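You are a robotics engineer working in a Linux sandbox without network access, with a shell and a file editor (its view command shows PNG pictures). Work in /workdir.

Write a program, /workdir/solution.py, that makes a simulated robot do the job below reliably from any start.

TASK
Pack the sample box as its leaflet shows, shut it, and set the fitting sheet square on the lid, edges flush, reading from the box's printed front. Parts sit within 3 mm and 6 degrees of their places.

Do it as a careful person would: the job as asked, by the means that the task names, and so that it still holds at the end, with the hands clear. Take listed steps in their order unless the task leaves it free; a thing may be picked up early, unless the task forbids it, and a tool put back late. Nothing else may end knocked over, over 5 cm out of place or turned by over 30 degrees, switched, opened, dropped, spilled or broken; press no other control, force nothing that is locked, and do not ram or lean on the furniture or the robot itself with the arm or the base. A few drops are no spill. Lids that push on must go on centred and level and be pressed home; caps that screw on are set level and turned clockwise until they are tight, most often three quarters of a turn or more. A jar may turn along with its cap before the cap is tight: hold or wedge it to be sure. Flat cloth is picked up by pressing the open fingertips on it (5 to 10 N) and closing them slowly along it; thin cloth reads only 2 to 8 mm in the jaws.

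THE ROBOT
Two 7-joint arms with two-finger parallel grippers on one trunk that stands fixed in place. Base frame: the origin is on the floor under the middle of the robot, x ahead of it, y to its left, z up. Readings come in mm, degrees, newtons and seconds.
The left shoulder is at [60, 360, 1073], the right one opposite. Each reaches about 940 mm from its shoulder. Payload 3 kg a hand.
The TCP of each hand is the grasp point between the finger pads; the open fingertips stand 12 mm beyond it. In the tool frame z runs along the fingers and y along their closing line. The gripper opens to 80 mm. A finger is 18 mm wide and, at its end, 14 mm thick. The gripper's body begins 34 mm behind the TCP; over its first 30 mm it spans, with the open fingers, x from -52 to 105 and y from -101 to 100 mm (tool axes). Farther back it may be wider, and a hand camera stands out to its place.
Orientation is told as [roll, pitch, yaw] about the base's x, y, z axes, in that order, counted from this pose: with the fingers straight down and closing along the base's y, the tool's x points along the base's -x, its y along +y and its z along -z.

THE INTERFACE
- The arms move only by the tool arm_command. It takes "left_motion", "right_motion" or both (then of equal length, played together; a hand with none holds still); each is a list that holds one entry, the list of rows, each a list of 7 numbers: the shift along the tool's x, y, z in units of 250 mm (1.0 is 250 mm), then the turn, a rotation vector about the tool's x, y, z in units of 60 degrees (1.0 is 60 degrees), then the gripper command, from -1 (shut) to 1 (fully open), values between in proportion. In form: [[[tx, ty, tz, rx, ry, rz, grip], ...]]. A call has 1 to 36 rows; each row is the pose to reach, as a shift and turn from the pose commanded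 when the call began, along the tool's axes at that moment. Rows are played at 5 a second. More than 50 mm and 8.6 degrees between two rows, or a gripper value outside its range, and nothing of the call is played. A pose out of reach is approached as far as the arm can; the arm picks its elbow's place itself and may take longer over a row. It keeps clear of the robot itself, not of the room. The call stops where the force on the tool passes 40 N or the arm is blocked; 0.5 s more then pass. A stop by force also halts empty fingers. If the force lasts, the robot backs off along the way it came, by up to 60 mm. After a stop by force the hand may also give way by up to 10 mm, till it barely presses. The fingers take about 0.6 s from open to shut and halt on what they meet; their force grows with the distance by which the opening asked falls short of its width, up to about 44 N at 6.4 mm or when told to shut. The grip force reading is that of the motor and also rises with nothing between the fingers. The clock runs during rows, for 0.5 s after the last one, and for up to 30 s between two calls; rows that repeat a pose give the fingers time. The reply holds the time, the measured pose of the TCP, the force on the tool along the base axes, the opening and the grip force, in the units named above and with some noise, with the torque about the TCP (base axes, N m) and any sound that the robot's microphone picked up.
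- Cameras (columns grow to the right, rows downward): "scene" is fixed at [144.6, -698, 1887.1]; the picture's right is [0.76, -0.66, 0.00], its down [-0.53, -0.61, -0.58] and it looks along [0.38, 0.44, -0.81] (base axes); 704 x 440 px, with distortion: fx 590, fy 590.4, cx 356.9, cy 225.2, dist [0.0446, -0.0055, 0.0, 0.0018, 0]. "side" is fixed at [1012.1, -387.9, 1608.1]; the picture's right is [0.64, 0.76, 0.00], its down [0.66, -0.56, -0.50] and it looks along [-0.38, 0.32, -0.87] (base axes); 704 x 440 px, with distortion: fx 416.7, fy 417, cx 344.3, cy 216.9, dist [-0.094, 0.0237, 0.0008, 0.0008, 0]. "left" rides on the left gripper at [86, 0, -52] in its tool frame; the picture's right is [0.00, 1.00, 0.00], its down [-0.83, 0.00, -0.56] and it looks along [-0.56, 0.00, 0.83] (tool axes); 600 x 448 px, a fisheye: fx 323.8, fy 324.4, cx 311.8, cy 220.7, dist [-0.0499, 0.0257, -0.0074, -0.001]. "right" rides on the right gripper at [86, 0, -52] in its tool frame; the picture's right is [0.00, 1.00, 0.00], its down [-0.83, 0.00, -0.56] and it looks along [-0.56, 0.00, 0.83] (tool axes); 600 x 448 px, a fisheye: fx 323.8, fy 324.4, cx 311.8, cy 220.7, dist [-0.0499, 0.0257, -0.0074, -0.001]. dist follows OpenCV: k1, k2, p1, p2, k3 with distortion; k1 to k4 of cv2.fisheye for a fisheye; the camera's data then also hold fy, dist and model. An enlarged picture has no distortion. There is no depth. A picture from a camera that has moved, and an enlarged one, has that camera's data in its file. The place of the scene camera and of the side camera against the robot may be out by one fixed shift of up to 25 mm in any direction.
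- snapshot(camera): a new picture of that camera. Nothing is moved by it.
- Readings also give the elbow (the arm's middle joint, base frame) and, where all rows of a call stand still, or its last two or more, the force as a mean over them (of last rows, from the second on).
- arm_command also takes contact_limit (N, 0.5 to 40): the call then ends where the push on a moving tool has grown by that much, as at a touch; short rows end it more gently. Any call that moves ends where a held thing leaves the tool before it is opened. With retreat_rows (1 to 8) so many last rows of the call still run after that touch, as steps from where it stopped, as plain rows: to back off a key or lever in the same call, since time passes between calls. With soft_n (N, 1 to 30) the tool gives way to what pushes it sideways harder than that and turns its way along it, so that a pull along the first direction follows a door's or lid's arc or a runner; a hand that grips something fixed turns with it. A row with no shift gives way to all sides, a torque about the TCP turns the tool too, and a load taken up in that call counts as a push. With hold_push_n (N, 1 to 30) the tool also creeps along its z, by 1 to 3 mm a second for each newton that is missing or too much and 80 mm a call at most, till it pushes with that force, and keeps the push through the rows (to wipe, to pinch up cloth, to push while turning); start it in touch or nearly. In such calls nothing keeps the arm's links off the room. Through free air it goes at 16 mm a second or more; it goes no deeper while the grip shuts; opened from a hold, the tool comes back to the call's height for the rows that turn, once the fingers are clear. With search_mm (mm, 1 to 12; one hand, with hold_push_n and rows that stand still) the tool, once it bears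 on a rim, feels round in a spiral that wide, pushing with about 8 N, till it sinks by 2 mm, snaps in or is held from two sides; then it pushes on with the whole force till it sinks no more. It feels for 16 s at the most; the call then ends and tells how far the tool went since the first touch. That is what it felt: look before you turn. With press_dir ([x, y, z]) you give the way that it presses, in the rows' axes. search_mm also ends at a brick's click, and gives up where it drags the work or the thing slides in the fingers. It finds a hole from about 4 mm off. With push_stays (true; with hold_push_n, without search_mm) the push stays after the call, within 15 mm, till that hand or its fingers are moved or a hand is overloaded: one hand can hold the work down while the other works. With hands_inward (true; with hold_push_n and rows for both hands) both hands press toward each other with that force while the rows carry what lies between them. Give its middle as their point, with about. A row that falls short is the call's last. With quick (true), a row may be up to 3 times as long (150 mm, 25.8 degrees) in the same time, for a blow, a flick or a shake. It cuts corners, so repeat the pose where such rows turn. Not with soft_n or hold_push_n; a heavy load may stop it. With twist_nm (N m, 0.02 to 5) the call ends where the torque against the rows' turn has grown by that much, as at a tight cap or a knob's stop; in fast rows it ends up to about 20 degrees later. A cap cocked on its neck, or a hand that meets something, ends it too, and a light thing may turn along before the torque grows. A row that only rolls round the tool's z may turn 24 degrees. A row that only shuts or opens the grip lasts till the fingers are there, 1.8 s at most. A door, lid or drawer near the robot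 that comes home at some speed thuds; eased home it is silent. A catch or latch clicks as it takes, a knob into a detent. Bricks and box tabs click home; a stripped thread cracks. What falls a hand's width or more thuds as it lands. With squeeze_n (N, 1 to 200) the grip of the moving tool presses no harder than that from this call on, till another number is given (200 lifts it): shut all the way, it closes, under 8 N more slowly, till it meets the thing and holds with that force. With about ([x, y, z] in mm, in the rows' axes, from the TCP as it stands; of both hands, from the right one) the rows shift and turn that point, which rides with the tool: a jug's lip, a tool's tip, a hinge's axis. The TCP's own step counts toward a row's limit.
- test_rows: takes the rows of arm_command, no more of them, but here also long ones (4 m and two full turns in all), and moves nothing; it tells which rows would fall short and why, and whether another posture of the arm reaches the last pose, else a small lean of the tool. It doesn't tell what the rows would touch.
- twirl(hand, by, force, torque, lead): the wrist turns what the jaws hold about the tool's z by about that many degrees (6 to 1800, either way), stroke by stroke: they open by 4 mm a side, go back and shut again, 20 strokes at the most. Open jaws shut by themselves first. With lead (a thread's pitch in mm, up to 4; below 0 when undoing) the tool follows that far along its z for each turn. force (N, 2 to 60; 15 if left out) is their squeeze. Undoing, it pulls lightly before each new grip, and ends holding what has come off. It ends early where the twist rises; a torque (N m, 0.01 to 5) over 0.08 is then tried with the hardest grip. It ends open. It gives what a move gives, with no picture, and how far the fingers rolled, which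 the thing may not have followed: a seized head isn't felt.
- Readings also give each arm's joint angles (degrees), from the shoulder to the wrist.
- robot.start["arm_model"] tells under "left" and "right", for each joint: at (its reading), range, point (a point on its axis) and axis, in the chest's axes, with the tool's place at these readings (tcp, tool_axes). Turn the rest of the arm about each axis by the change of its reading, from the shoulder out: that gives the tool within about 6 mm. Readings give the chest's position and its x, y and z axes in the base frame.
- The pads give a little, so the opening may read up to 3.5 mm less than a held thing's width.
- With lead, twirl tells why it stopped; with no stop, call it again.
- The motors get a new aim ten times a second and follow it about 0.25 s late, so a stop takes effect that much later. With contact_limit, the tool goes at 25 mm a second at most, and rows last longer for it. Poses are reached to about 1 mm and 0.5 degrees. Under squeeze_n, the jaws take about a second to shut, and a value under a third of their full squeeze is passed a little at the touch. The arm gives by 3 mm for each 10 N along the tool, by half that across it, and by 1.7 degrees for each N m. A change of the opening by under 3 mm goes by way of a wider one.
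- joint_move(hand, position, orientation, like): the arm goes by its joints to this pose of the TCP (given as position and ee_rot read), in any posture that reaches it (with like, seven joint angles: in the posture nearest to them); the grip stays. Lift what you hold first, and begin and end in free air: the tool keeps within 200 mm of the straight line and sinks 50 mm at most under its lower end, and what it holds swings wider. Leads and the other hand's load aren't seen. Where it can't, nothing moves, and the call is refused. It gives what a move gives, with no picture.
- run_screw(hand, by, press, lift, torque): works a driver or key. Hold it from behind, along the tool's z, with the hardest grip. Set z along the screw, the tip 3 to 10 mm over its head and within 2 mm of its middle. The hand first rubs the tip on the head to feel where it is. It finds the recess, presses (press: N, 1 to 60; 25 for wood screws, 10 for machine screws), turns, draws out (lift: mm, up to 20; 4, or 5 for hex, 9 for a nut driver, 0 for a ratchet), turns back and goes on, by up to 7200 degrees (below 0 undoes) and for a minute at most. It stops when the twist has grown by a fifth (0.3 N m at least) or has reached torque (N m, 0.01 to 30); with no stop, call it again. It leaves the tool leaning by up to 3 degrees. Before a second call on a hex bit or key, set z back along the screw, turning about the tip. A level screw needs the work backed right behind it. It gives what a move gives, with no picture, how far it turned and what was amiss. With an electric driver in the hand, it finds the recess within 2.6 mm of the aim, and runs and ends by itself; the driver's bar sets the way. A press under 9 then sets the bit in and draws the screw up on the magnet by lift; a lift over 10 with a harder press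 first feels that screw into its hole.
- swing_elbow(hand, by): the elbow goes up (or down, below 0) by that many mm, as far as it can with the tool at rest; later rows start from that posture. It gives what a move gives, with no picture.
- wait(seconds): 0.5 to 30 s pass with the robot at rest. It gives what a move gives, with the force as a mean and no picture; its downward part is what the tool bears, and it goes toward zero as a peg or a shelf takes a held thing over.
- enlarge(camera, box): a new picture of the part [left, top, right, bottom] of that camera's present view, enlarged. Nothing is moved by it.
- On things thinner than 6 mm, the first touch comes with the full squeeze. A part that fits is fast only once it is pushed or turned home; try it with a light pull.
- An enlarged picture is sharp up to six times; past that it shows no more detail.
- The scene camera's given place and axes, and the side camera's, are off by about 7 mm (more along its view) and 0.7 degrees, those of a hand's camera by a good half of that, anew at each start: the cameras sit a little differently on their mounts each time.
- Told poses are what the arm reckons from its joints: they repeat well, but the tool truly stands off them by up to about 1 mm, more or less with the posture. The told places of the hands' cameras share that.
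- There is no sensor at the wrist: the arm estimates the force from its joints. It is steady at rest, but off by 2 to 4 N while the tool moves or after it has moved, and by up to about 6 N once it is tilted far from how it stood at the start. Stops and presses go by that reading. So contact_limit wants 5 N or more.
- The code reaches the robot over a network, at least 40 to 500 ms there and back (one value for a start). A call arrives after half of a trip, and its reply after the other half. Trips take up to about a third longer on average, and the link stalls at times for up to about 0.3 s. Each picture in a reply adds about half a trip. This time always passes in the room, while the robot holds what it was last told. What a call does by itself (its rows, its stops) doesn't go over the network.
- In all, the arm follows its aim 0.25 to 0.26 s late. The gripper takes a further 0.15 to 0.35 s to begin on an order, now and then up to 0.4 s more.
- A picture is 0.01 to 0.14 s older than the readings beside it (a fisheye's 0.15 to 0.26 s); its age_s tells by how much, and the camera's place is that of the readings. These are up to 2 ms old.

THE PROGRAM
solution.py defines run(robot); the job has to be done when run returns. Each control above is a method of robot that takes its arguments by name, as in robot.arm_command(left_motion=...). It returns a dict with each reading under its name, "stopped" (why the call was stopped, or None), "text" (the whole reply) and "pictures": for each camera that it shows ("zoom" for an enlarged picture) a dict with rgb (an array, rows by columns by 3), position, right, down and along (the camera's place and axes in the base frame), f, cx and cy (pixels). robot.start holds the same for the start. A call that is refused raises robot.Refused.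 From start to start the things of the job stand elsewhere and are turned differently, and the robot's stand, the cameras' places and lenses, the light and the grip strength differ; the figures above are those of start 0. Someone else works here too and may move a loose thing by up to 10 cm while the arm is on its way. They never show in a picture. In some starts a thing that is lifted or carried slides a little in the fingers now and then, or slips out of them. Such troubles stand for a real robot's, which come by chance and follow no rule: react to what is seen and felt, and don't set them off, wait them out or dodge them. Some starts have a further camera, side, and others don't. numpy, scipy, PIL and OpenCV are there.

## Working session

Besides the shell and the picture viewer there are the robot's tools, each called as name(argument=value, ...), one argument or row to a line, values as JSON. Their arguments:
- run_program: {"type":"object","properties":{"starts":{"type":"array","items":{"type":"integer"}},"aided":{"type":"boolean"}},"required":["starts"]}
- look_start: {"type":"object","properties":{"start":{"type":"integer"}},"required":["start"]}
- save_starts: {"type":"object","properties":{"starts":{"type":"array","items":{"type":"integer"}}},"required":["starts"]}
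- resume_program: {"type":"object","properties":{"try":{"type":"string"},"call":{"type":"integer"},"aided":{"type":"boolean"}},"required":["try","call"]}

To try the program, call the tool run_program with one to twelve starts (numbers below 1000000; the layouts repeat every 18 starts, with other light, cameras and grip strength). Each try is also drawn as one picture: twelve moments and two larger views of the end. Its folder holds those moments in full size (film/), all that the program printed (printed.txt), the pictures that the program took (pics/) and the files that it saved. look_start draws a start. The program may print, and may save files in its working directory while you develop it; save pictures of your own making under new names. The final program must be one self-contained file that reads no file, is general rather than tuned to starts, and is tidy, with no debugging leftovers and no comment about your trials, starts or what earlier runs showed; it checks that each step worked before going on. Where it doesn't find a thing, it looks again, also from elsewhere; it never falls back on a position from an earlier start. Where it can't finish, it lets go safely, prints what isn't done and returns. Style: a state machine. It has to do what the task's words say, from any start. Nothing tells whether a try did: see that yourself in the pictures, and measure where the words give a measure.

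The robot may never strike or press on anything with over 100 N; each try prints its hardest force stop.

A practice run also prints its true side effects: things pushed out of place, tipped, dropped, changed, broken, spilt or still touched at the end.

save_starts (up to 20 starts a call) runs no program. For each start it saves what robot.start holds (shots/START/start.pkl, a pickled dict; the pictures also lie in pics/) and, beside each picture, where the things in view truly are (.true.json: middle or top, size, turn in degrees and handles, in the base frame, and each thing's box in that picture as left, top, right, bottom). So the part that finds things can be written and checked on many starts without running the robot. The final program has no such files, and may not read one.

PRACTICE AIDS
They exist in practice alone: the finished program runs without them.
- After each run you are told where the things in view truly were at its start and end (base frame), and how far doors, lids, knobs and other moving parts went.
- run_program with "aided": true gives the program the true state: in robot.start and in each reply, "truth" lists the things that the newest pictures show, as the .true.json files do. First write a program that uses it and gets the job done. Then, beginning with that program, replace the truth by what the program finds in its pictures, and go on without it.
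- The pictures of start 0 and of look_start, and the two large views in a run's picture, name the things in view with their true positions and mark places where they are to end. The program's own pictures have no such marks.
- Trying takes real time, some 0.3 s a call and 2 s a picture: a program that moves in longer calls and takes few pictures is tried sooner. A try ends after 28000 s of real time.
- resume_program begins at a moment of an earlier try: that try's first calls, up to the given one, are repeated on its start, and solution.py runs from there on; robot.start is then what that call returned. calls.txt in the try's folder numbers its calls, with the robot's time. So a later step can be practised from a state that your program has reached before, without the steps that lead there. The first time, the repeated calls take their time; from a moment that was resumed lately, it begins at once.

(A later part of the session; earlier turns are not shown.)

```bash
cd /workdir; cat src/20_things.py; cat src/30_vision.py
```

```text
# ---------------------------------------------------------------- the things

TABLE = 730.0
BOX_DEPTH, BOX_WIDTH, BOX_HEIGHT, WALL = 152.0, 214.0, 58.0, 3.0
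FOAM_TOP, POCKET_FLOOR, POCKET_PLAY, SEAT = 34.0, 25.0, 1.0, 24.3
LID_THICKNESS, LID_LIP = 2.5, 20.0
LID_TOP = BOX_HEIGHT + LID_THICKNESS
LID_OPEN, LID_AJAR = 150.0, 22.0
SHEET_LENGTH, SHEET_WIDTH, SHEET_THICKNESS = 210.0, 148.0, 1.0
REST_SIZE = 145.0, 85.0, 35.0
LEAFLET_LEAN = 20.0
RACK_HEADS = {"blue": -93, "green": -31, "red": 31, "yellow": 93}

ANY, DARKER, LIGHTER = np.zeros(3), -unit(np.ones(3)), unit(np.ones(3))
LESS_OLIVE = unit(np.array([-0.7, -1.0, 0.2]))


def edge(points, along, across, tint=ANY):
    """Edge samples: a point, the edge's way, the way across it and how the colour changes that way."""
    return np.stack(np.broadcast_arrays(points, along, across, tint), 1).astype(float)


def stroke(start, end, across, tint=ANY, spacing=3.0):
    start, end = np.array(start, float), np.array(end, float)
    length = np.linalg.norm(end - start)
    count = int(np.clip(length / spacing, 3, 24))
    inset = min(2.5, length / 5) / length
    return edge(start + np.outer(np.linspace(inset, 1 - inset, count), end - start), unit(end - start), across, tint)


def rectangle(x, y, z, half_x, half_y, tint=ANY, spacing=3.0):
    corners = np.array([[1, -1, 0], [1, 1, 0], [-1, 1, 0], [-1, -1, 0]])
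    points = corners * [half_x, half_y, 0] + [x, y, z]
    return np.concatenate([stroke(points[i - 1], points[i], (corners[i - 1] + corners[i]) / 2, tint, spacing)
                           for i in range(4)])


def circle(x, y, z, radius, count, tint=ANY):
    angles = np.arange(count) * 360.0 / count
    out = np.stack([cos(angles), sin(angles), 0 * angles], 1)
    return edge(out * radius + [x, y, z], np.cross([0, 0, 1], out), out, tint)


def facing(edges, eye):
    """How far the upright face under each sample is turned to the eye, as a cosine."""
    return (unit(eye - edges[:, 0]) * edges[:, 2]).sum(1)


def cuboid_edges(half, eye):
    """The outline and the creases of a cuboid; a crease beside a face seen edge-on is left out."""
    found = []
    for along in range(3):
        for signs in ((1, 1), (1, -1), (-1, 1), (-1, -1)):
            normals = np.delete(np.eye(3), along, 0) * np.array(signs)[:, None]
            middle, reach = normals.sum(0) * half, np.eye(3)[along] * half
            low, high = sorted(normals @ unit(eye - middle))
            if low < 0 < high or low > 0.1:
                found.append(stroke(middle - reach, middle + reach, normals.sum(0)))
    return found


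def block_edges(half, eye):
    """A show block's steel body and its two end caps, which are a little lower and narrower."""
    x, y, z = half
    body, drop = 0.72 * x + 0.15, 0.45
    caps = np.concatenate(cuboid_edges(half - [0, 0.4, drop], eye + [0, 0, drop]))
    caps[:, 0, 2] -= drop
    found = [caps[(np.abs(caps[:, 0, 0]) > body) | (caps[:, 0, 2] < 0) | (eye[2] <= z)]]
    side = np.sign(eye[1]) * y
    if unit(eye - [0, side, 0])[1] * np.sign(side) > 0.5:
        found += [stroke((end * body, side, -z), (end * body, side, z), (end, 0, 0)) for end in (1, -1)]
    return found + [rectangle(0, 0, z, body, y - 0.15)] * int(eye[2] > z)


def pack_edges(half, eye):
    """The pack is a carton, a shade smaller than its nominal size."""
    return cuboid_edges(half - [0.35, 0.35, 0.2], eye)


def pot_edges(half, eye):
    """A pot's lid and, below it, the body, which is a little narrower and bevelled at its foot."""
    radius, _, z = half
    lid, foot = circle(0, 0, z, radius - 0.2, 40), circle(0, 0, 3.0 - z, radius - 0.55, 24)
    found = [lid if eye[2] > z else lid[facing(lid, eye) > 0.15],
             foot[facing(foot, eye) > 0.15] if eye[2] > -z else circle(0, 0, -z, radius - 1.9, 32)]
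    if abs(unit(eye)[2]) < cos(45):
        bearing, aside = np.degrees([np.arctan2(eye[1], eye[0]), np.arccos(radius / np.hypot(*eye[:2]))])
        for out in (turn(z=bearing + side * aside)[:3, 0] for side in (1, -1)):
            found.append(stroke(out * (radius - 0.55) - UP * z, out * (radius - 0.2) + UP * z, out, spacing=1.5))
    return found


def rail_edges(half, eye):
    """The rail's flat top, the chamfers that lead up to it, and its foot."""
    x, y, z = half
    if unit(eye)[2] < 0.25:
        return cuboid_edges(half, eye)
    found = [rectangle(0, 0, z, x - 5.1, y)]
    for side in (1, -1):
        if side * eye[0] > 0:
            found.append(stroke((side * x, 2 - y, z - 2.5), (side * x, y - 2, z - 2.5), (side, 0, 0), spacing=2.0))
        if side * unit(eye)[1] > 0.25:
            found.append(stroke((5 - x, side * y, -z), (x - 5, side * y, -z), (0, side, 0), spacing=8.0))
    return found


def patch(x, y, half_x, half_y):
    return (np.abs(x) <= half_x) & (np.abs(y) <= half_y)


@dataclass(frozen=True)
class Part:
    """A part to pack. Its frame lies in its middle, with x along it and z up.

    depth is how far the fingertips reach down its sides on the way into the box, squeeze how hard they hold.
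    """
    name: str
    shape: str
    colour: str
    size: tuple
    pocket: tuple
    depth: float
    squeeze: float
    cap: float = 0.0
    holes: tuple = ()
    bore: float = 0.0

    @property
    def half(self):
        return np.array(self.size) / 2

    @property
    def round(self):
        return self.shape == "pot"

    @property
    def rests(self):
        """The ways in which it can lie, upright first."""
        return [turn(), turn(x=180), turn(y=90)] + [turn(y=-90), turn(x=90), turn(x=-90)] * (not self.round)

    def turns(self, pose):
        """How many quarter turns between the jaws it takes to set it upright."""
        up = pose[2, :3]
        axis = np.abs(up).argmax()
        if axis == 2:
            return 0 if up[2] > 0 else 2
        return 1 if self.size[1 - axis] <= WIDEST_GRASP else 2

    def grounded(self, attitude):
        """Its pose in this attitude with its lowest point at height 0."""
        up = attitude[2, :3]
        return shift(z=np.abs([np.hypot(*up[:2]), 0, up[2]] if self.round else up) @ self.half) @ attitude

    def seat(self, above=0.0):
        """Its place in the box's frame."""
        return shift(*self.pocket, SEAT + self.half[2] + above) @ turn(z=90)

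    def outline(self, eye):
        z = self.half[2]
        found = {"pot": pot_edges, "rail": rail_edges, "block": block_edges, "pack": pack_edges}[self.shape](self.half, eye)
        if eye[2] > z:
            found += [circle(*hole, z, self.bore / 2, 8, LIGHTER) for hole in self.holes]
        return np.concatenate(found)

    def pattern(self, rest):
        """For each of its colours, where that shows from above in this rest and where it must not."""
        half_x, half_y, _ = np.abs(rest[:3, :3]) @ self.half
        lengthwise = abs(rest[0, 0]) > 0.5

        def pattern(x, y):
            beyond = np.hypot(x, y) - half_x if self.round and lengthwise else np.maximum(np.abs(x) - half_x, np.abs(y) - half_y)
            body, around = beyond < -0.5, (beyond > 2) & (beyond < 9)
            if not (self.cap and lengthwise):
                return {self.colour: (body, around)}
            middle = body & (np.abs(x) < half_x - self.cap)
            return {self.colour: (body & ~middle, middle | around), "steel": (middle, around)}
        return pattern

    def painted(self, pose):
        """Points that have its own colour and lie uppermost in this pose, from one end to the other."""
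        spans = (np.linspace(0.7 - size / 2, size / 2 - 0.7, min(int(size / 1.5), 30)) for size in self.size)
        points = np.stack(np.meshgrid(*spans, indexing="ij"), -1).reshape(-1, 3)
        if self.round:
            points = points[np.hypot(points[:, 0], points[:, 1]) < self.half[0] - 0.5]
        elif self.cap:
            points = points[np.abs(points[:, 0]) > self.half[0] - self.cap]
        points = carry(pose, points)
        return points[points[:, 2] > points[:, 2].max() - 1.2]


def show_block(name, colour, size, pocket, depth):
    length, width, _ = size
    holes = tuple((0.22 * length * x, 0.33 * width * y) for x in (1, -1) for y in (1, -1))
    return Part(name, "block", colour, size, pocket, depth, 200, 0.14 * length, holes, 0.1 * width)


PARTS = (
    Part("rail", "rail", "steel", (140, 20, 20), (46, 0), 8, 200, holes=((-44.8, 0), (0, 0), (44.8, 0)), bore=5.6),
    show_block("small block", "green", (38, 26, 20), (0, -72), 10),
    show_block("medium block", "blue", (50, 34, 23), (0, -13), 8),
    show_block("large block", "red", (62, 44, 26), (0, 58), 9),
    Part("white pot", "pot", "white", (26, 26, 26), (-47, -62), 12, 25),
    Part("orange pack", "pack", "orange", (50, 28, 24), (-49, 0), 11, 25),
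    Part("yellow pot", "pot", "yellow", (32, 32, 28), (-47, 62), 11, 25),
)


def lid_frame(angle):
    """The lid's frame in the box's: x runs from the hinge to the free edge, z out of the inner face."""
    return shift(BOX_DEPTH / 2, 0, BOX_HEIGHT) @ turn(y=angle - 180)


def lid_cuboids(box, angle):
    lid, across = box @ lid_frame(angle), (-BOX_WIDTH / 2, BOX_WIDTH / 2)
    return [cuboid(lid, (0, BOX_DEPTH), across, (-LID_THICKNESS, 0)),
            cuboid(lid, (BOX_DEPTH - 7, BOX_DEPTH - 3), np.multiply(across, 0.95), (0, LID_LIP))]


def lid_outline(eye):
    """The lid's free edges, in its own frame."""
    x, y = BOX_DEPTH, BOX_WIDTH / 2
    near = 0.0 if eye[2] > 0 else -LID_THICKNESS
    far = -LID_THICKNESS - near
    found = []
    for start, end, out in (((0, y), (x, y), (0, 1)), ((0, -y), (x, -y), (0, -1)), ((x, -y), (x, y), (1, 0))):
        z = far if (eye[:2] - start) @ out > 0 else near
        found.append(stroke((*start, z), (*end, z), (*out, 0), LIGHTER))
    return np.concatenate(found)


def shut_box_outline(eye):
    """The edges where the shut lid ends against the white walls or the bench, and the walls' feet."""
    top, seam, foot = (rectangle(0, 0, z, BOX_DEPTH / 2, BOX_WIDTH / 2, tint)
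                       for z, tint in ((LID_TOP, LIGHTER), (BOX_HEIGHT, LIGHTER), (0, ANY)))
    return np.concatenate([top[facing(top, eye) <= 0], seam[facing(seam, eye) > 0], foot[facing(foot, eye) > 0.15]])


def sheet_outline(_):
    return rectangle(0, 0, 0, SHEET_LENGTH / 2, SHEET_WIDTH / 2, DARKER)


def plain_pattern(colour, half_x, half_y):
    def pattern(x, y):
        return {colour: (patch(x, y, half_x, half_y), patch(x, y, half_x + 14, half_y + 14) & ~patch(x, y, half_x + 3, half_y + 3))}
    return pattern


def box_cuboids(box, shrink=0.0):
    """The four walls and the foam."""
    x, y, up = BOX_DEPTH / 2 - shrink, BOX_WIDTH / 2 - shrink, (0, BOX_HEIGHT - shrink)
    wall = WALL - 2 * shrink
    return [cuboid(box, (-x, x), (-y, y), (0, FOAM_TOP - shrink))] + [
        solid for side in (1, -1) for solid in (cuboid(box, (side * x, side * (x - wall)), (-y, y), up),
                                                cuboid(box, (-x, x), (side * y, side * (y - wall)), up))]


def box_outline(eye, empty):
    """The clear edges of the open box, given the parts whose pockets are empty."""
    x, y, found = BOX_DEPTH / 2, BOX_WIDTH / 2, []
    for part in empty:
        along, across, _ = part.half + POCKET_PLAY
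        top, floor = (circle(*part.pocket, z, across, 24, LESS_OLIVE) if part.round else
                      rectangle(*part.pocket, z, across, along, LESS_OLIVE, 4.5) for z in (FOAM_TOP, POCKET_FLOOR))
        found += [top[facing(top, eye) > 0.02], floor[facing(floor, eye) < -0.02]]
    foam = rectangle(0, 0, FOAM_TOP, x - WALL, y - WALL, LIGHTER)
    inner = rectangle(0, 0, BOX_HEIGHT, x - WALL, y - WALL, LIGHTER)
    outer = rectangle(0, 0, BOX_HEIGHT, x, y, DARKER)
    return np.concatenate(found + [foam[facing(foam, eye) < -0.05], inner[facing(inner, eye) > 0.03],
                                   outer[facing(outer, eye) < -0.03]])


def box_pattern(x, y):
    pockets = np.any([patch(x - part.pocket[0], y - part.pocket[1], *part.half[1::-1]) for part in PARTS], 0)
    inside, whole = (patch(x, y, BOX_DEPTH / 2 + more, BOX_WIDTH / 2 + more) for more in (-WALL, 15))
    return {"black": (inside & ~pockets, pockets | whole & ~inside)}


@dataclass(frozen=True)
class Fixture:
    """A thing that stands beside the work.

    Its pattern of colours, so wide, lies at this height somewhere in the zone; within its surroundings
    nothing but its cuboids stands on the bench.
    """
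    pattern: callable
    radius: float
    height: float
    zone: tuple
    outline: callable
    cuboids: callable
    surroundings: tuple


def rack_pattern(x, y):
    rings = {colour: np.abs(np.hypot(x - at, y) - 16) < 3.5 for colour, at in RACK_HEADS.items()}
    return {colour: (ring, np.abs(np.hypot(x - RACK_HEADS[colour], y) - 16) > 8) for colour, ring in rings.items()}


def rack_outline(eye):
    top = rectangle(0, 0, 66, 125, 27, spacing=6.0)
    return np.concatenate([top[facing(top, eye) > 0]] + [circle(at, 0, 86, 20, 20) for at in RACK_HEADS.values()])


def rack_cuboids(pose):
    """The wooden block, the tool heads in it, and the posts of the dock behind it."""
    return [cuboid(pose, (-125, 125), (-27, 27), (0, 66)), cuboid(pose, (-110, 110), (-19, 19), (0, 86)),
            cuboid(pose, (-125, 150), (-190, -60), (0, 92))]


def leaflet_pattern(x, y):
    paper, around = patch(x - 14, y, 12, 205), patch(x, y, 26, 245) & ~patch(x - 30, y, 34, 222)
    return {"steel": (paper, around), "bench": (around, paper)}


def leaflet_outline(_):
    sides = [stroke((0, side * 210, 0), (100 * sin(LEAFLET_LEAN), side * 210, 100 * cos(LEAFLET_LEAN)), (0, side, 0), DARKER)
             for side in (1, -1)]
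    return np.concatenate(sides + [stroke((0, y, 0), (0, y + 140, 0), (-1, 0, 0), DARKER) for y in (-210, -70, 70)])


def leaflet_cuboids(pose):
    return [cuboid(pose @ turn(y=LEAFLET_LEAN), (-3, 150), (-212, 212), (0, 283))]


FIXTURES = (Fixture(rack_pattern, 130, 86, ((-260, 400), (-640, -200)), rack_outline, rack_cuboids, ((-190, 175), (-190, 90))),
            Fixture(leaflet_pattern, 250, 0, ((100, 480), (-460, 460)), leaflet_outline, leaflet_cuboids, ((-90, 190), (-300, 300))))


def finger_cuboids(tool, opening):
    steps = ((9, 0, 14, -8, TIP), (10, 5, 20, -15, -5), (11, 10, 27, -38, -15))
    return [cuboid(tool, (-x, x), (side * (opening / 2 + inner), side * (opening / 2 + outer)), (back, front))
            for x, inner, outer, back, front in steps for side in (1, -1)]


def palm_cuboids(tool):
    """The gripper's body and the block on its back."""
    return [cuboid(tool, (-20, 20), (-94, 94), (-42, -34)), cuboid(tool, (-22, 22), (-101, 101), (-110, -41)),
            cuboid(tool, (-52, -22), (-18, 18), (-74, -37))]
# ---------------------------------------------------------------- pictures

GAMMA = 1.8
BENCH_COLOUR = np.array([170.0, 152.0, 128.0])
COLOURS = {  # hue, saturation and brightness in a picture that is balanced on the bench's colour
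    "red": ((-12, 13), (0.33, 1), (70, 999)),
    "orange": ((15, 37), (0.38, 1), (190, 999)),
    "yellow": ((40, 61), (0.45, 1), (140, 999)),
    "green": ((85, 136), (0.2, 1), (70, 999)),
    "teal": ((105, 180), (0.12, 1), (35, 170)),
    "blue": ((212, 236), (0.3, 1), (70, 999)),
    "white": ((-30, 330), (0, 0.15), (200, 999)),
    "steel": ((-30, 330), (0, 0.14), (90, 999)),
    "black": ((-30, 330), (0, 0.45), (0, 85)),
    "bench": ((24, 46), (0.16, 0.35), (95, 235)),
    "dull": ((-30, 330), (0, 0.35), (75, 200)),
}


def camera_pose(picture):
    pose = shift(*picture["position"])
    axes = np.array([picture["right"], picture["down"], picture["along"]], float).T
    pose[:3, :3] = Rotation.from_matrix(axes).as_matrix()
    return pose


class View:
    """One picture from a hand's camera, with the camera's place and the hand that was in the way."""

    def __init__(self, picture, hand, tool, opening):
        self.hand, self.tool, self.opening = hand, tool, opening
        self.told = self.pose = camera_pose(picture)
        self.mount = inverse(tool) @ self.told
        self.focus = np.array([picture["f"], picture.get("fy", picture["f"])])
        self.centre = np.array([picture["cx"], picture["cy"]])
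        self.bend = picture["dist"] if picture.get("model") == "fisheye" else None
        self.light = cv2.GaussianBlur(np.asarray(picture["rgb"], np.float32) ** GAMMA, (0, 0), 0.6)
        self.rgb = self.light ** (1 / GAMMA)
        self.hsv, self.zoom, self.shows_box = None, None, False
        self.blinds = [(pose, half + 2.0) for pose, half in finger_cuboids(tool, opening) + palm_cuboids(tool)]

    @property
    def eye(self):
        return place_of(self.pose)

    @property
    def true_tool(self):
        """Where the tool stands against the things in this picture."""
        return self.pose @ inverse(self.mount)

    def aim(self, pose):
        """The pose to ask of the arm, so that the tool gets to this pose among the things in the picture."""
        return self.tool @ inverse(self.true_tool) @ pose

    def locate(self, pose):
        """Where among the things in the picture the tool stands, when the arm tells this pose."""
        return self.true_tool @ inverse(self.tool) @ pose

    def add_zoom(self, picture):
        """Keeps an enlarged picture that was taken from the same place."""
        self.zoom = View(picture, self.hand, self.tool, self.opening)
        self.zoom.pose = self.pose @ inverse(self.told) @ self.zoom.told

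    def sharpness(self, frame):
        """The pixels to a mm on a face, given as a frame with z out of it; none if it is seen nearly edge-on."""
        toward = carry(inverse(frame), self.eye)
        return self.focus[0] * toward[2] / (toward @ toward) * (unit(toward)[2] > 0.25)

    def lens(self, points):
        """The pixels of points given in the camera's frame."""
        aside = np.maximum(np.hypot(points[..., 0], points[..., 1]), 1e-9)
        angle = np.arctan2(aside, points[..., 2])
        if self.bend is None:
            radius = np.tan(np.minimum(angle, 1.4))
        else:
            angle = np.minimum(angle, 1.3)
            radius = angle * np.polyval([*self.bend[::-1], 1.0], angle ** 2)
        return points[..., :2] * (radius / aside)[..., None] * self.focus + self.centre

    def pixels(self, points):
        return self.lens(carry(inverse(self.pose), points))

    def framed(self, pixels, border=3):
        inside = ((pixels >= border) & (pixels < np.array(self.rgb.shape[1::-1]) - 1 - border)).all(-1)
        return inside & (np.linalg.norm((pixels - self.centre) / self.focus, axis=-1) < 0.97)

    def sees(self, points, cuboids=()):
        return self.framed(self.pixels(points)) & ~screened(self.eye, points, self.blinds + list(cuboids))

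    def sample(self, pixels, image=None):
        """Reads the picture, or a map of it, at a two-dimensional array of pixels."""
        return cv2.remap(self.rgb if image is None else image, pixels.astype(np.float32), None,
                         cv2.INTER_LINEAR, borderMode=cv2.BORDER_REPLICATE)

    def balance(self, bench):
        """Takes the light and the camera's cast out, given how the bench looks."""
        self.hsv = cv2.cvtColor((self.rgb * BENCH_COLOUR / bench).astype(np.float32), cv2.COLOR_RGB2HSV)
        self.hsv[..., 0] = (self.hsv[..., 0] + 30) % 360 - 30

    def shows(self, colour):
        low, high = np.array(COLOURS[colour]).T
        return ((self.hsv >= low) & (self.hsv <= high)).all(-1).astype(np.float32)

    def read_at(self, points, image, cuboids):
        """A map's values at those of the points that are in sight; nothing, if few are."""
        seen = points[self.sees(points, cuboids)]
        return self.sample(self.pixels(seen)[None], image)[0] if len(seen) > 0.25 * len(points) else np.zeros(1)

    def share(self, colour, points, cuboids=()):
        return self.read_at(points, self.shows(colour), cuboids).mean()

    def ink(self, points, cuboids=()):
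        """How much darker than the paper the print makes this stretch of it."""
        values = self.read_at(points, self.rgb[..., 0], cuboids) + 1.0
        return 1 - values.mean() / np.percentile(values, 80)

    def spots(self, frame, holes, bore, cuboids):
        """How much darker than all that is round them these holes in a face look, or None if they are hidden."""
        rings = np.array([np.r_[[(*hole, 0)], circle(*hole, 0, 1.1 * bore, 10)[:, 0]] for hole in holes])
        rings = rings[self.sees(carry(frame, rings), cuboids).all(1)]
        if not len(rings):
            return None
        shades = np.array([self.sample(self.pixels(carry(frame @ shift(x, y), rings))).sum(-1) + 10
                           for x, y in product((-1.2, 0, 1.2), repeat=2)])
        return np.median(1 - shades[..., 0] / shades[..., 1:].min(-1), 1).max()

    def lettering(self, frame, half_x, half_y, light, cuboids):
        """How clearly the middle of a face shows fine strokes of light or of dark print, or None if it is hidden."""
        points = plane(frame, (-half_x, half_x), (-half_y, half_y), 0.0, 0.25)
        seen = self.sees(points, cuboids)
        if seen.mean() < 0.7:
            return None
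        face = cv2.GaussianBlur(self.sample(self.pixels(points)), (0, 0), 1.0)
        strokes = cv2.morphologyEx(face, cv2.MORPH_TOPHAT if light else cv2.MORPH_BLACKHAT, np.ones((9, 9)))
        return np.percentile(strokes.max(-1)[seen], 85) / np.median(face.max(-1) + 10)

    def bare(self):
        """The wide, even, dull stretches of the picture: bench tops and floor."""
        smooth = cv2.GaussianBlur(self.rgb, (0, 0), 1.0)
        spread_near = cv2.morphologyEx(smooth, cv2.MORPH_GRADIENT, np.ones((3, 3))).max(-1)
        even = (self.shows("dull") + self.shows("bench") > 0) & (spread_near < 0.12 * smooth.max(-1))
        even = cv2.morphologyEx(even.astype(np.uint8), cv2.MORPH_OPEN, np.ones((5, 5)))
        _, labels, stats, _ = cv2.connectedComponentsWithStats(even, connectivity=4)
        return cv2.dilate(even * (stats[labels, cv2.CC_STAT_AREA] > 2500), np.ones((3, 3)))


def plane(frame, x_span, y_span, z, cell):
    x, y = np.meshgrid(np.arange(*x_span, cell), np.arange(*y_span, cell), indexing="ij")
    return carry(frame, np.stack([x, y, np.full_like(x, z)], -1))


def search(views, pattern, radius, frame, spans, z, yaws, cuboids=(), cell=2.5, count=4):
    """The best places and yaws of a colour pattern in a level plane, as (score, pose), best first."""
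    points = plane(frame, *spans, z, cell)
    steps = np.arange(-(radius // cell), radius // cell + 1) * cell
    x, y = np.meshgrid(steps, steps, indexing="ij")
    seen = [view.sees(points, cuboids) for view in views]
    pixels = [view.pixels(points) for view in views]
    maps = {colour: (sum(view.sample(at, view.shows(colour)) * clear for view, at, clear in zip(views, pixels, seen))
                     / np.maximum(sum(seen), 1)).astype(np.float32) for colour in pattern(x, y)}
    scores = []
    for yaw in yaws:
        turned = pattern(x * cos(yaw) + y * sin(yaw), y * cos(yaw) - x * sin(yaw))
        scores.append(np.mean([cv2.filter2D(maps[colour], -1, (wanted / wanted.sum() - banned / banned.sum()),
                                            borderType=cv2.BORDER_CONSTANT)
                               for colour, (wanted, banned) in turned.items()], 0))
    best, best_yaw = np.max(scores, 0), np.asarray(yaws)[np.argmax(scores, 0)]
    found = []
    for _ in range(count):
        at = np.unravel_index(best.argmax(), best.shape)
        found.append((best[at], shift(*points[at]) @ turn_of(frame) @ turn(z=best_yaw[at])))
        best[np.linalg.norm(points - points[at], axis=-1) < 15] = -1
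    return found


# ---------------------------------------------------------------- fitting outlines

@dataclass
class Fit:
    step: np.ndarray
    cover: np.ndarray
    samples: int = 0
    matched: int = 0
    score: float = 0.0
    surprise: float = 0.0

    @property
    def share(self):
        return self.matched / max(self.samples, 1)

    @property
    def merit(self):
        return self.score - self.surprise


def crossings(view, pixels, normals, tints, radius):
    """Where edges cross the normal through each pixel, and how clear they are, from 0 to 1."""
    steps = np.arange(-radius - 1, radius + 1.1, 0.5)
    line = pixels[:, None] + steps[:, None] * normals[:, None]
    aside = (normals[:, ::-1] * [1, -1])[:, None]
    light = sum(view.sample(line + way * aside, view.light) for way in (-1.0, 0.0, 1.0)) / 3

    def rising(profile):
        change = profile[:, 2:] - profile[:, :-2]
        return np.where(tints.any(1)[:, None], (change * tints[:, None]).sum(-1), np.linalg.norm(change, axis=-1))

    rise, contrast = rising(light), rising(light ** (1 / GAMMA))
    before, here, after = rise[:, :-2], rise[:, 1:-1], rise[:, 2:]
    peaks = np.where((here > before) & (here >= after), np.maximum(contrast[:, 1:-1] - 3.0, 0), 0)
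    places = steps[2:-2] + 0.25 * (before - after) / np.minimum(before - 2 * here + after, -1e-6)
    best = np.argsort(-peaks, axis=1)[:, :6]
    peaks, places = np.take_along_axis(peaks, best, 1), np.take_along_axis(places, best, 1)
    return np.where(peaks > 0, places, 0), peaks / (peaks + 5.0)


def observe(view, outline, relative, step, cover, cuboids):
    """How the outline's samples move with the step, and the edges that lie within their doubt."""
    seen = relative(view, step)
    edges = outline(place_of(inverse(seen)))
    edges = edges[view.sees(carry(view.pose @ seen, edges[:, 0]), cuboids)]
    if not len(edges):
        return np.zeros((0, len(step))), np.zeros((0, 6)), np.zeros((0, 6))
    pixels, along, across = (view.lens(carry(seen, edges[:, 0] + 0.1 * way)) for way in (0, edges[:, 1], edges[:, 2]))
    normals = unit((along - pixels)[:, ::-1] * [1, -1])
    normals *= np.where(((across - pixels) * normals).sum(1) < 0, -1, 1)[:, None]
    slopes = np.stack([((view.lens(carry(relative(view, step + 0.01 * axis), edges[:, 0])) - pixels) * normals).sum(1)
                       for axis in np.eye(len(step))], 1) / 0.01
    doubt = np.sqrt(((slopes @ cover) * slopes).sum(1))
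    radius = np.ceil(np.clip(3 * np.percentile(doubt, 80), 3, 60))
    return (slopes, *crossings(view, pixels, normals, edges[:, 3], radius))


def agreement(moves, places, clear, blur):
    return (clear * np.exp(-0.5 * ((moves[..., None] - places) / blur) ** 2)).max(-1)


def pull_in(change, slopes, places, clear, back, precision, blur):
    """Draws the outline onto the edges near it while the reach of each edge shrinks."""
    for width in np.geomspace(blur, 0.6, 8):
        pull = clear * np.exp(-0.5 * (((slopes @ change)[:, None] - places) / width) ** 2)
        pull /= (pull.sum(1, keepdims=True) + 0.25) * max(width, 1.2) ** 2
        firmness = precision + slopes.T @ (slopes * pull.sum(1)[:, None])
        change = np.linalg.solve(firmness, slopes.T @ (pull * places).sum(1) + precision @ back)
    return change, firmness


def align(views, outline, relative, cover, cuboids=()):
    """Finds the step, within the doubt of this covariance, that lays an outline on the pictures' edges.

    relative(view, step) is the thing's pose in the camera's frame, outline(eye) its edges.
    """
    precision = np.linalg.inv(cover)
    fit = Fit(np.zeros(len(cover)), cover)
    for narrowing in (1.0, 0.2, 0.0):
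        doubt = cover * narrowing ** 2
        slopes, places, clear = (np.concatenate(column) for column in zip(
            *(observe(view, outline, relative, fit.step, doubt, cuboids) for view in views)))
        if len(slopes) < 12:
            return Fit(np.zeros(len(cover)), cover)
        draws = np.random.default_rng(0).standard_normal((1 + int(2500 * narrowing), len(cover)))
        draws = 1.2 * narrowing * draws @ np.linalg.cholesky(cover).T
        draws[0] = 0
        few = slice(None, None, len(slopes) // 150 + 1)
        moves = draws @ slopes[few].T
        blur = max(1.0, moves.std() / 4)
        votes = agreement(moves, places[few], clear[few], blur).sum(1)
        trials = [pull_in(draws[i], slopes, places, clear, -fit.step, precision, blur) for i in np.argsort(-votes)[:6]]
        change, firmness = max(trials, key=lambda trial: agreement(slopes @ trial[0], places, clear, 0.8).sum()
                               - 0.5 * (fit.step + trial[0]) @ precision @ (fit.step + trial[0]))
        hits = agreement(slopes @ change, places, clear, 0.8)
        step = fit.step + change
        fit = Fit(step, np.linalg.inv(firmness), len(hits), (hits > 0.25).sum(), hits.sum(), 0.5 * step @ precision @ step)
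    return fit


def spread(*doubts):
    return np.diag(np.square(np.concatenate([np.ravel(doubt) for doubt in doubts])))
```

```bash
cd /workdir; cat src/40_scene.py
```

```text
# ---------------------------------------------------------------- what is known of the scene

BOX_ZONE = ((350.0, 950.0), (-400.0, 400.0))
WORK_ZONE, SHEET_ZONE = ((-240.0, 420.0), (-500.0, 420.0)), ((-320.0, 440.0), (-340.0, 560.0))
MAP_ZONE, MAP_CELL, MAP_HEIGHTS = ((-260.0, 520.0), (-600.0, 560.0)), 6.0, np.arange(42.0, 330.0, 6.0)
MOUNTS = {"right": slice(0, 6), "left": slice(6, 12)}
CORNERS = np.array([[x, y, z] for x in (-1, 1) for y in (-1, 1) for z in (-1, 1)], float)


def level_step(pose, step):
    """The pose shifted along the base's axes and yawed."""
    return shift(*step[:3]) @ shift(*place_of(pose)) @ turn(z=step[3]) @ turn_of(pose)


def fit_level(views, outline, pose, cover, screens):
    """Lays the outline of a thing that lies level on the pictures; returns its pose and the fit."""
    fit = align(views, outline, lambda view, step: inverse(view.pose) @ level_step(pose, step), cover, screens)
    return level_step(pose, fit.step), fit


class Ground:
    """A map of the bench and of the most that unknown things can rise above it.

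    A place is free where some camera has looked through it at bare ground.
    """

    def __init__(self, box):
        self.frame = box
        self.points = plane(box, *MAP_ZONE, 0.0, MAP_CELL)
        self.heights = np.full(self.points.shape[:2], MAP_HEIGHTS[-1])
        self.bench, self.whole_bench = np.zeros((2, *self.heights.shape), bool)
        self.distances = None
        self.clear(box, (-BOX_DEPTH / 2 - 10, 1.5 * BOX_DEPTH), (-BOX_WIDTH / 2 - 15, BOX_WIDTH / 2 + 15))

    def clear(self, frame, x, y):
        """Marks a stretch on which all that stands is known."""
        local = carry(inverse(frame), self.points)
        self.heights[patch(local[..., 0] - np.mean(x), local[..., 1] - np.mean(y), np.ptp(x) / 2, np.ptp(y) / 2)] = 0

    def carve(self, view, low_things):
        bare = view.bare()
        for pose, half in low_things:
            corners = view.pixels(carry(pose, CORNERS * (half + 4)))
            cv2.fillConvexPoly(bare, cv2.convexHull(corners.astype(np.int32)), 1)
        for height in MAP_HEIGHTS:
            doubted = np.flatnonzero(self.heights > height)
            points = self.points.reshape(-1, 3)[doubted] + [0, 0, height]
            pixels = view.pixels(points)
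            hit = view.framed(pixels)
            hit[hit] = bare[tuple(pixels[hit, ::-1].astype(int).T)] > 0
            hit[hit] = ~screened(view.eye, points[hit], view.blinds)
            self.heights.flat[doubted[hit]] = height if height > MAP_HEIGHTS[0] else 0
        self.bench |= view.sees(self.points) & (view.sample(view.pixels(self.points), view.shows("bench") * bare) > 0.5)
        self.whole_bench = ndimage.binary_closing(self.bench, np.ones((13, 13)))
        self.distances = None

    def cells(self, points):
        local = (carry(inverse(self.frame), points) - [MAP_ZONE[0][0], MAP_ZONE[1][0], 0]) / MAP_CELL
        top = np.array([*self.heights.shape, MAP_HEIGHTS[-1] / MAP_CELL + 10]) - 1
        return tuple(np.moveaxis(np.clip(np.rint(local), 0, top).astype(int), -1, 0))

    def distance(self, points):
        if self.distances is None:
            levels = np.arange(MAP_HEIGHTS[-1] / MAP_CELL + 10) * MAP_CELL
            heights = ndimage.grey_closing(ndimage.grey_opening(self.heights, 3), 9)
            self.distances = ndimage.distance_transform_edt(levels >= heights[..., None], MAP_CELL) - MAP_CELL / 2
        return self.distances[self.cells(points)]

    def on_bench(self, points):
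        return self.whole_bench[self.cells(points)[:2]].all()


class Scene:
    """The things of the job, as the hands' cameras have seen them.

    The box and the errors of both cameras' mounts are estimated together, from every picture
    that shows the box.
    """

    def __init__(self):
        self.state = np.zeros(16)
        self.cover = spread([3.5] * 3, [0.5] * 3, [3.5] * 3, [0.5] * 3, [6, 6, 0.5, 3])
        self.bench = {}
        self.ground = None
        self.lid = LID_OPEN
        self.loose, self.doubtful, self.packed = {}, {}, {}
        self.sheet = self.rest = None
        self.fixtures = []

    @property
    def box(self):
        return shift(*self.state[12:15]) @ turn(z=self.state[15])

    @property
    def sheet_place(self):
        """Where the sheet's face belongs: on the lid, with its heading toward the hinge."""
        return self.box @ shift(z=LID_TOP + SHEET_THICKNESS) @ turn(z=-90)

    def part_cuboids(self, but=()):
        poses = {**self.loose, **self.doubtful, **{part: self.box @ pose for part, pose in self.packed.items()}}
        return [(pose, part.half) for part, pose in poses.items() if part not in but]

    def sheet_cuboids(self):
        """The sheet, and the rest that it lay on."""
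        x, y = SHEET_LENGTH / 2, SHEET_WIDTH / 2
        sheet = [] if self.sheet is None else [cuboid(self.sheet, (-x, x), (-y, y), (-SHEET_THICKNESS, 0))]
        return sheet + ([] if self.rest is None else [(self.rest, np.array(REST_SIZE) / 2 + [4, 8, 0])])

    def screens(self, but=()):
        """What may hide a part from a camera."""
        return (box_cuboids(self.box, 0.7) + lid_cuboids(self.box, self.lid) + self.part_cuboids(but)
                + self.sheet_cuboids() + self.fixtures)

    def find_fixture(self, fixture, views):
        (score, top), = search(views, fixture.pattern, fixture.radius, self.box, fixture.zone, fixture.height,
                               range(-30, 31, 3), self.screens(), cell=4.0, count=1)
        pose, fit = fit_level(views, fixture.outline, top @ shift(z=-fixture.height), spread(6, 6, 0.3, 2), self.screens())
        if score > 0.4 and fit.share > 0.4:
            self.fixtures += fixture.cuboids(pose)
            self.ground.clear(pose, *fixture.surroundings)

    def map_ground(self, view):
        self.ground.carve(view, [cuboid(self.box, (-BOX_DEPTH / 2, BOX_DEPTH / 2), (-BOX_WIDTH / 2, BOX_WIDTH / 2), (0, BOX_HEIGHT))]
                          + self.part_cuboids() + self.sheet_cuboids())

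    # The box and its lid

    def doubt_box(self, push):
        self.cover = self.cover + spread([0] * 12, push, push, 0, push / 3)

    def take_in(self, view):
        """Places a new picture and balances its colours; tells whether it shows the box."""
        view.mount = view.mount @ nudge(self.state[MOUNTS[view.hand]])
        view.pose = view.tool @ view.mount
        view.balance(self.bench.get(view.hand, np.median(view.rgb, (0, 1))))
        there = self.ground is not None and self.follow_box(view)
        if not there and not self.find_box(view):
            return False
        points = plane(self.box, (-100, 250), (-300, 170), 0.0, 8.0)
        points = points[view.sees(points, box_cuboids(self.box, -8) + self.screens())]
        if len(points) > 400:
            self.bench[view.hand] = np.median(view.sample(view.pixels(points)[None])[0], 0)
            view.balance(self.bench[view.hand])
        return True

    def follow_box(self, view):
        """Lays the box's edges on the picture, allowing for a push that it may have had."""
        def camera(step):
            return view.told @ nudge((self.state + step[:16])[MOUNTS[view.hand]]) @ nudge(step[16:])

        def relative(_, step):
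            state = self.state + step[:16]
            return inverse(camera(step)) @ shift(*state[12:15]) @ turn(z=state[15])

        def outline(eye):
            return box_outline(eye, [part for part in PARTS if part not in self.packed]) if self.lid else shut_box_outline(eye)

        def fit_within(drift):
            cover = block_diag(self.cover + spread([0] * 12, drift, drift, 0, drift / 2), spread([0.4] * 3, [0.06] * 3))
            return align([view], outline, relative, cover, screens)

        screens = self.screens()[1:] if self.lid else [(pose, half + [2.5, 2.5, 0]) for pose, half in self.sheet_cuboids()]
        known = self.cover[12, 12] < 4
        still, pushed = fit_within(0.15), fit_within(4.0)
        fit = pushed if pushed.merit > still.merit + 3 else still
        if fit.matched < 40 or fit.share < (0.55 if known and fit is still else 0.7):
            return False
        view.pose = camera(fit.step)
        self.state, self.cover = self.state + fit.step[:16], fit.cover[:16, :16]
        view.mount = inverse(view.tool) @ view.told @ nudge(self.state[MOUNTS[view.hand]])
        return True

    def find_box(self, view):
        before = self.state, self.cover
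        pattern, z = (box_pattern, FOAM_TOP) if self.lid else (plain_pattern("teal", BOX_DEPTH / 2, BOX_WIDTH / 2), LID_TOP)
        for score, pose in search([view], pattern, 160, shift(z=TABLE), BOX_ZONE, z, range(-60, 61, 4), cell=4.0):
            self.state = np.r_[self.state[:12], pose[:2, 3], TABLE, heading(pose)]
            self.cover = block_diag(self.cover[:12, :12], spread([6, 6, 0.5, 3]))
            if score > 0.3 and self.follow_box(view):
                self.ground = self.ground or Ground(self.box)
                return True
            self.state, self.cover = before
        return False

    def lid_angle(self, view):
        """The angle at which the lid covers the most of its colour in the picture, refined on its edges, or None."""
        face = plane(np.eye(4), (2, BOX_DEPTH), (2 - BOX_WIDTH / 2, BOX_WIDTH / 2), -LID_THICKNESS / 2, 4.0).reshape(-1, 3)
        teal = 2 * view.shows("teal") - 1

        def covered(angle):
            lid = self.box @ lid_frame(angle)
            points = carry(lid, face)
            rays = view.eye - points
            areas = 16.0 * view.sees(points) * np.abs(rays @ lid[:3, 2]) / np.linalg.norm(rays, axis=1) ** 3
            return view.sample(view.pixels(points)[None], teal)[0] @ areas

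        guess = max(np.arange(0.0, LID_OPEN + 1, 2.0), key=covered)
        if abs(unit(carry(inverse(self.box @ lid_frame(guess)), view.eye))[2]) < sin(12):
            return None
        fit = align([view], lid_outline, lambda _, step: inverse(view.pose) @ self.box @ lid_frame(guess + step[0]), spread(1.5))
        return guess + fit.step[0] if covered(guess) > 0.025 else None

    # The parts

    def marked(self, part, pose, view):
        """Whether the holes or the print on the part's top show where this pose has them; None if the picture cannot tell."""
        view, top, screens = view.zoom or view, pose @ shift(z=part.half[2]), self.screens([part])
        if view.sharpness(top) < (3.2 / part.bore if part.holes else 1.8):
            return None
        if part.holes:
            clearness = view.spots(top, part.holes, part.bore, screens)
        else:
            clearness = view.lettering(top, *part.half[:2] * (0.55 if part.round else 0.75), not part.round, screens)
        return None if clearness is None else bool(clearness > (0.17 if part.holes else 0.07))

    def sight(self, part, pose, views, doubt=2.5, spin=None):
        """Lays the part's outline on the pictures near this pose; returns the share that fits and the pose, or None."""
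        screens = self.screens([part])
        spin = 0.01 if part.round and abs(pose[2, 2]) > 0.9 else spin or 60 * doubt / part.size[0] + 1
        pose, fit = fit_level(views, part.outline, pose, spread(doubt, doubt, 0.4, spin), screens)
        coloured = min(max(view.share(part.colour, end, screens) for view in views) for end in np.array_split(part.painted(pose), 2))
        return (fit.share, pose) if fit.matched > 20 and fit.share > (0.55 if coloured > 0.35 else 0.7) else None

    def sightings(self, part, views, frame, zone, rests):
        """The poses in which the part fits the pictures somewhere in a level zone, the best first."""
        found, others = [], Room(self.screens([part]))
        screens = box_cuboids(self.box) + lid_cuboids(self.box, self.lid) + self.fixtures
        for rest in rests:
            length, width, height = np.abs(rest[:3, :3]) @ part.size
            tumbled = part.turns(rest) > 0
            yaws = [0] if part.round and not tumbled else np.arange(0, 180, 300 / length + 2)
            spins, doubts = (range(0, 180, 30), (4.0, 10.0)) if tumbled and length < 1.4 * width else ([0], (3.0,))
            for score, top in search(views, part.pattern(rest), max(length, width) / 2 + 16, frame, zone, height, yaws, screens):
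                middle = top @ shift(z=-height / 2)
                if score > 0.25 and others.distances(place_of(middle)[None])[0] > 6:
                    fits = filter(None, (self.sight(part, middle @ turn(z=spin) @ rest, views, *doubts) for spin in spins))
                    found += sorted(fits, key=lambda fit: fit[0])[-1:]
        return [pose for _, pose in sorted(found, key=lambda fit: -fit[0])]

    def weigh(self, part, pose, views):
        """How well the pictures bear this pose out, whether the marks on the part's top were seen, and the pose as last seen."""
        shares, marks = [], []
        for view in views:
            share, pose = self.sight(part, pose, [view], 2.0) or (0.0, pose)
            shares.append(max(share, 0.4))
            marks.append(self.marked(part, pose, view) if share else None)
        return np.mean(shares) + (0.3 if any(marks) else -1.0 * (False in marks)), any(marks), pose

    def find_part(self, part, views):
        """Looks for the part standing upright anywhere on the bench."""
        for pose in self.sightings(part, views, self.box, WORK_ZONE, part.rests[:1]):
            marks = [self.marked(part, pose, view) for view in views]
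            if any(marks) or False not in marks:
                self.loose[part] = pose
                return True
        return False

    def review(self, view):
        """Checks on the loose parts that lie in plain view."""
        for part, pose in list(self.loose.items()):
            if np.linalg.norm(place_of(pose) - view.eye) < 330 and view.sees(part.painted(pose), self.screens([part])).mean() > 0.7:
                seen = self.sight(part, pose, [view])
                if seen:
                    self.loose[part] = seen[1]
                else:
                    self.doubt(part)

    def doubt(self, part):
        self.doubtful[part] = self.loose.pop(part)

    def fit_held(self, part, hold, view):
        """The part's pose in the tool, which may have slid or twisted between the pads, or None."""
        def relative(_, step):
            return inverse(view.mount) @ nudge(step) @ hold

        best = None
        for doubts in ((1.0, 0.3, 0.3, 0.3, 0.6, 0.3), (4.0, 0.3, 2.5, 0.3, 5.0, 0.3), (4.0, 0.8, 3.0, 4.0, 12.0, 2.0)):
            fit = align([view], part.outline, relative, spread(doubts), box_cuboids(self.box, 0.7))
            if fit.matched > 20 and fit.share > 0.5 and (best is None or fit.score > 1.1 * best.score):
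                best = fit
        return best and nudge(best.step) @ hold

    def fit_in_box(self, part, view):
        """The pose of a part that was let go in its pocket, or None, and whether it lies flat on the floor of it."""
        seat = self.box @ part.seat()
        yaw = 0.01 if part.round else 1.0

        def relative(_, step):
            return inverse(view.pose) @ seat @ nudge(step)

        flat, free = (align([view], part.outline, relative, cover, self.screens([part]))
                      for cover in (spread(1.3, 1.3, 0.2, 0.2, 0.2, yaw), spread(2.5, 2.5, 4.0, 6.0, 6.0, 2 * yaw)))
        level = flat.score > 0.8 * free.score or free.step[2] < 3 and np.linalg.norm(free.step[3:5]) < 3.5
        seated = level and flat.share > 0.5 and np.linalg.norm(flat.step[:2]) < 2.7
        fit = flat if seated else free
        return seat @ nudge(fit.step) if fit.share > 0.5 else None, seated

    # The sheet

    def fit_sheet(self, pose, views, doubt):
        screens = lid_cuboids(self.box, self.lid) + box_cuboids(self.box, 0.7)
        pose, fit = fit_level(views, sheet_outline, pose, spread(doubt, doubt, 0.4, doubt / 2), screens)
        return pose if fit.matched > 40 and fit.share > 0.7 else None

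    def find_sheet(self, views, height):
        """Finds the sheet lying level at this height, with y toward its heading, which is its darkest margin."""
        screens = lid_cuboids(self.box, self.lid) + box_cuboids(self.box, 0.7)
        for score, pose in search(views, plain_pattern("white", SHEET_LENGTH / 2, SHEET_WIDTH / 2), 152, self.box,
                                  SHEET_ZONE, height, range(0, 180, 4), screens, cell=4.0):
            pose = self.fit_sheet(pose, views, 4.0) if score > 0.25 else None
            if pose is not None:
                margin = plane(np.eye(4), (-95, 95), (48, 68), 0.0, 1.0).reshape(-1, 3)
                self.sheet = max((pose, pose @ turn(z=180)), key=lambda way: max(
                    view.ink(carry(way, margin), screens) for view in views))
                return True
        return False
```

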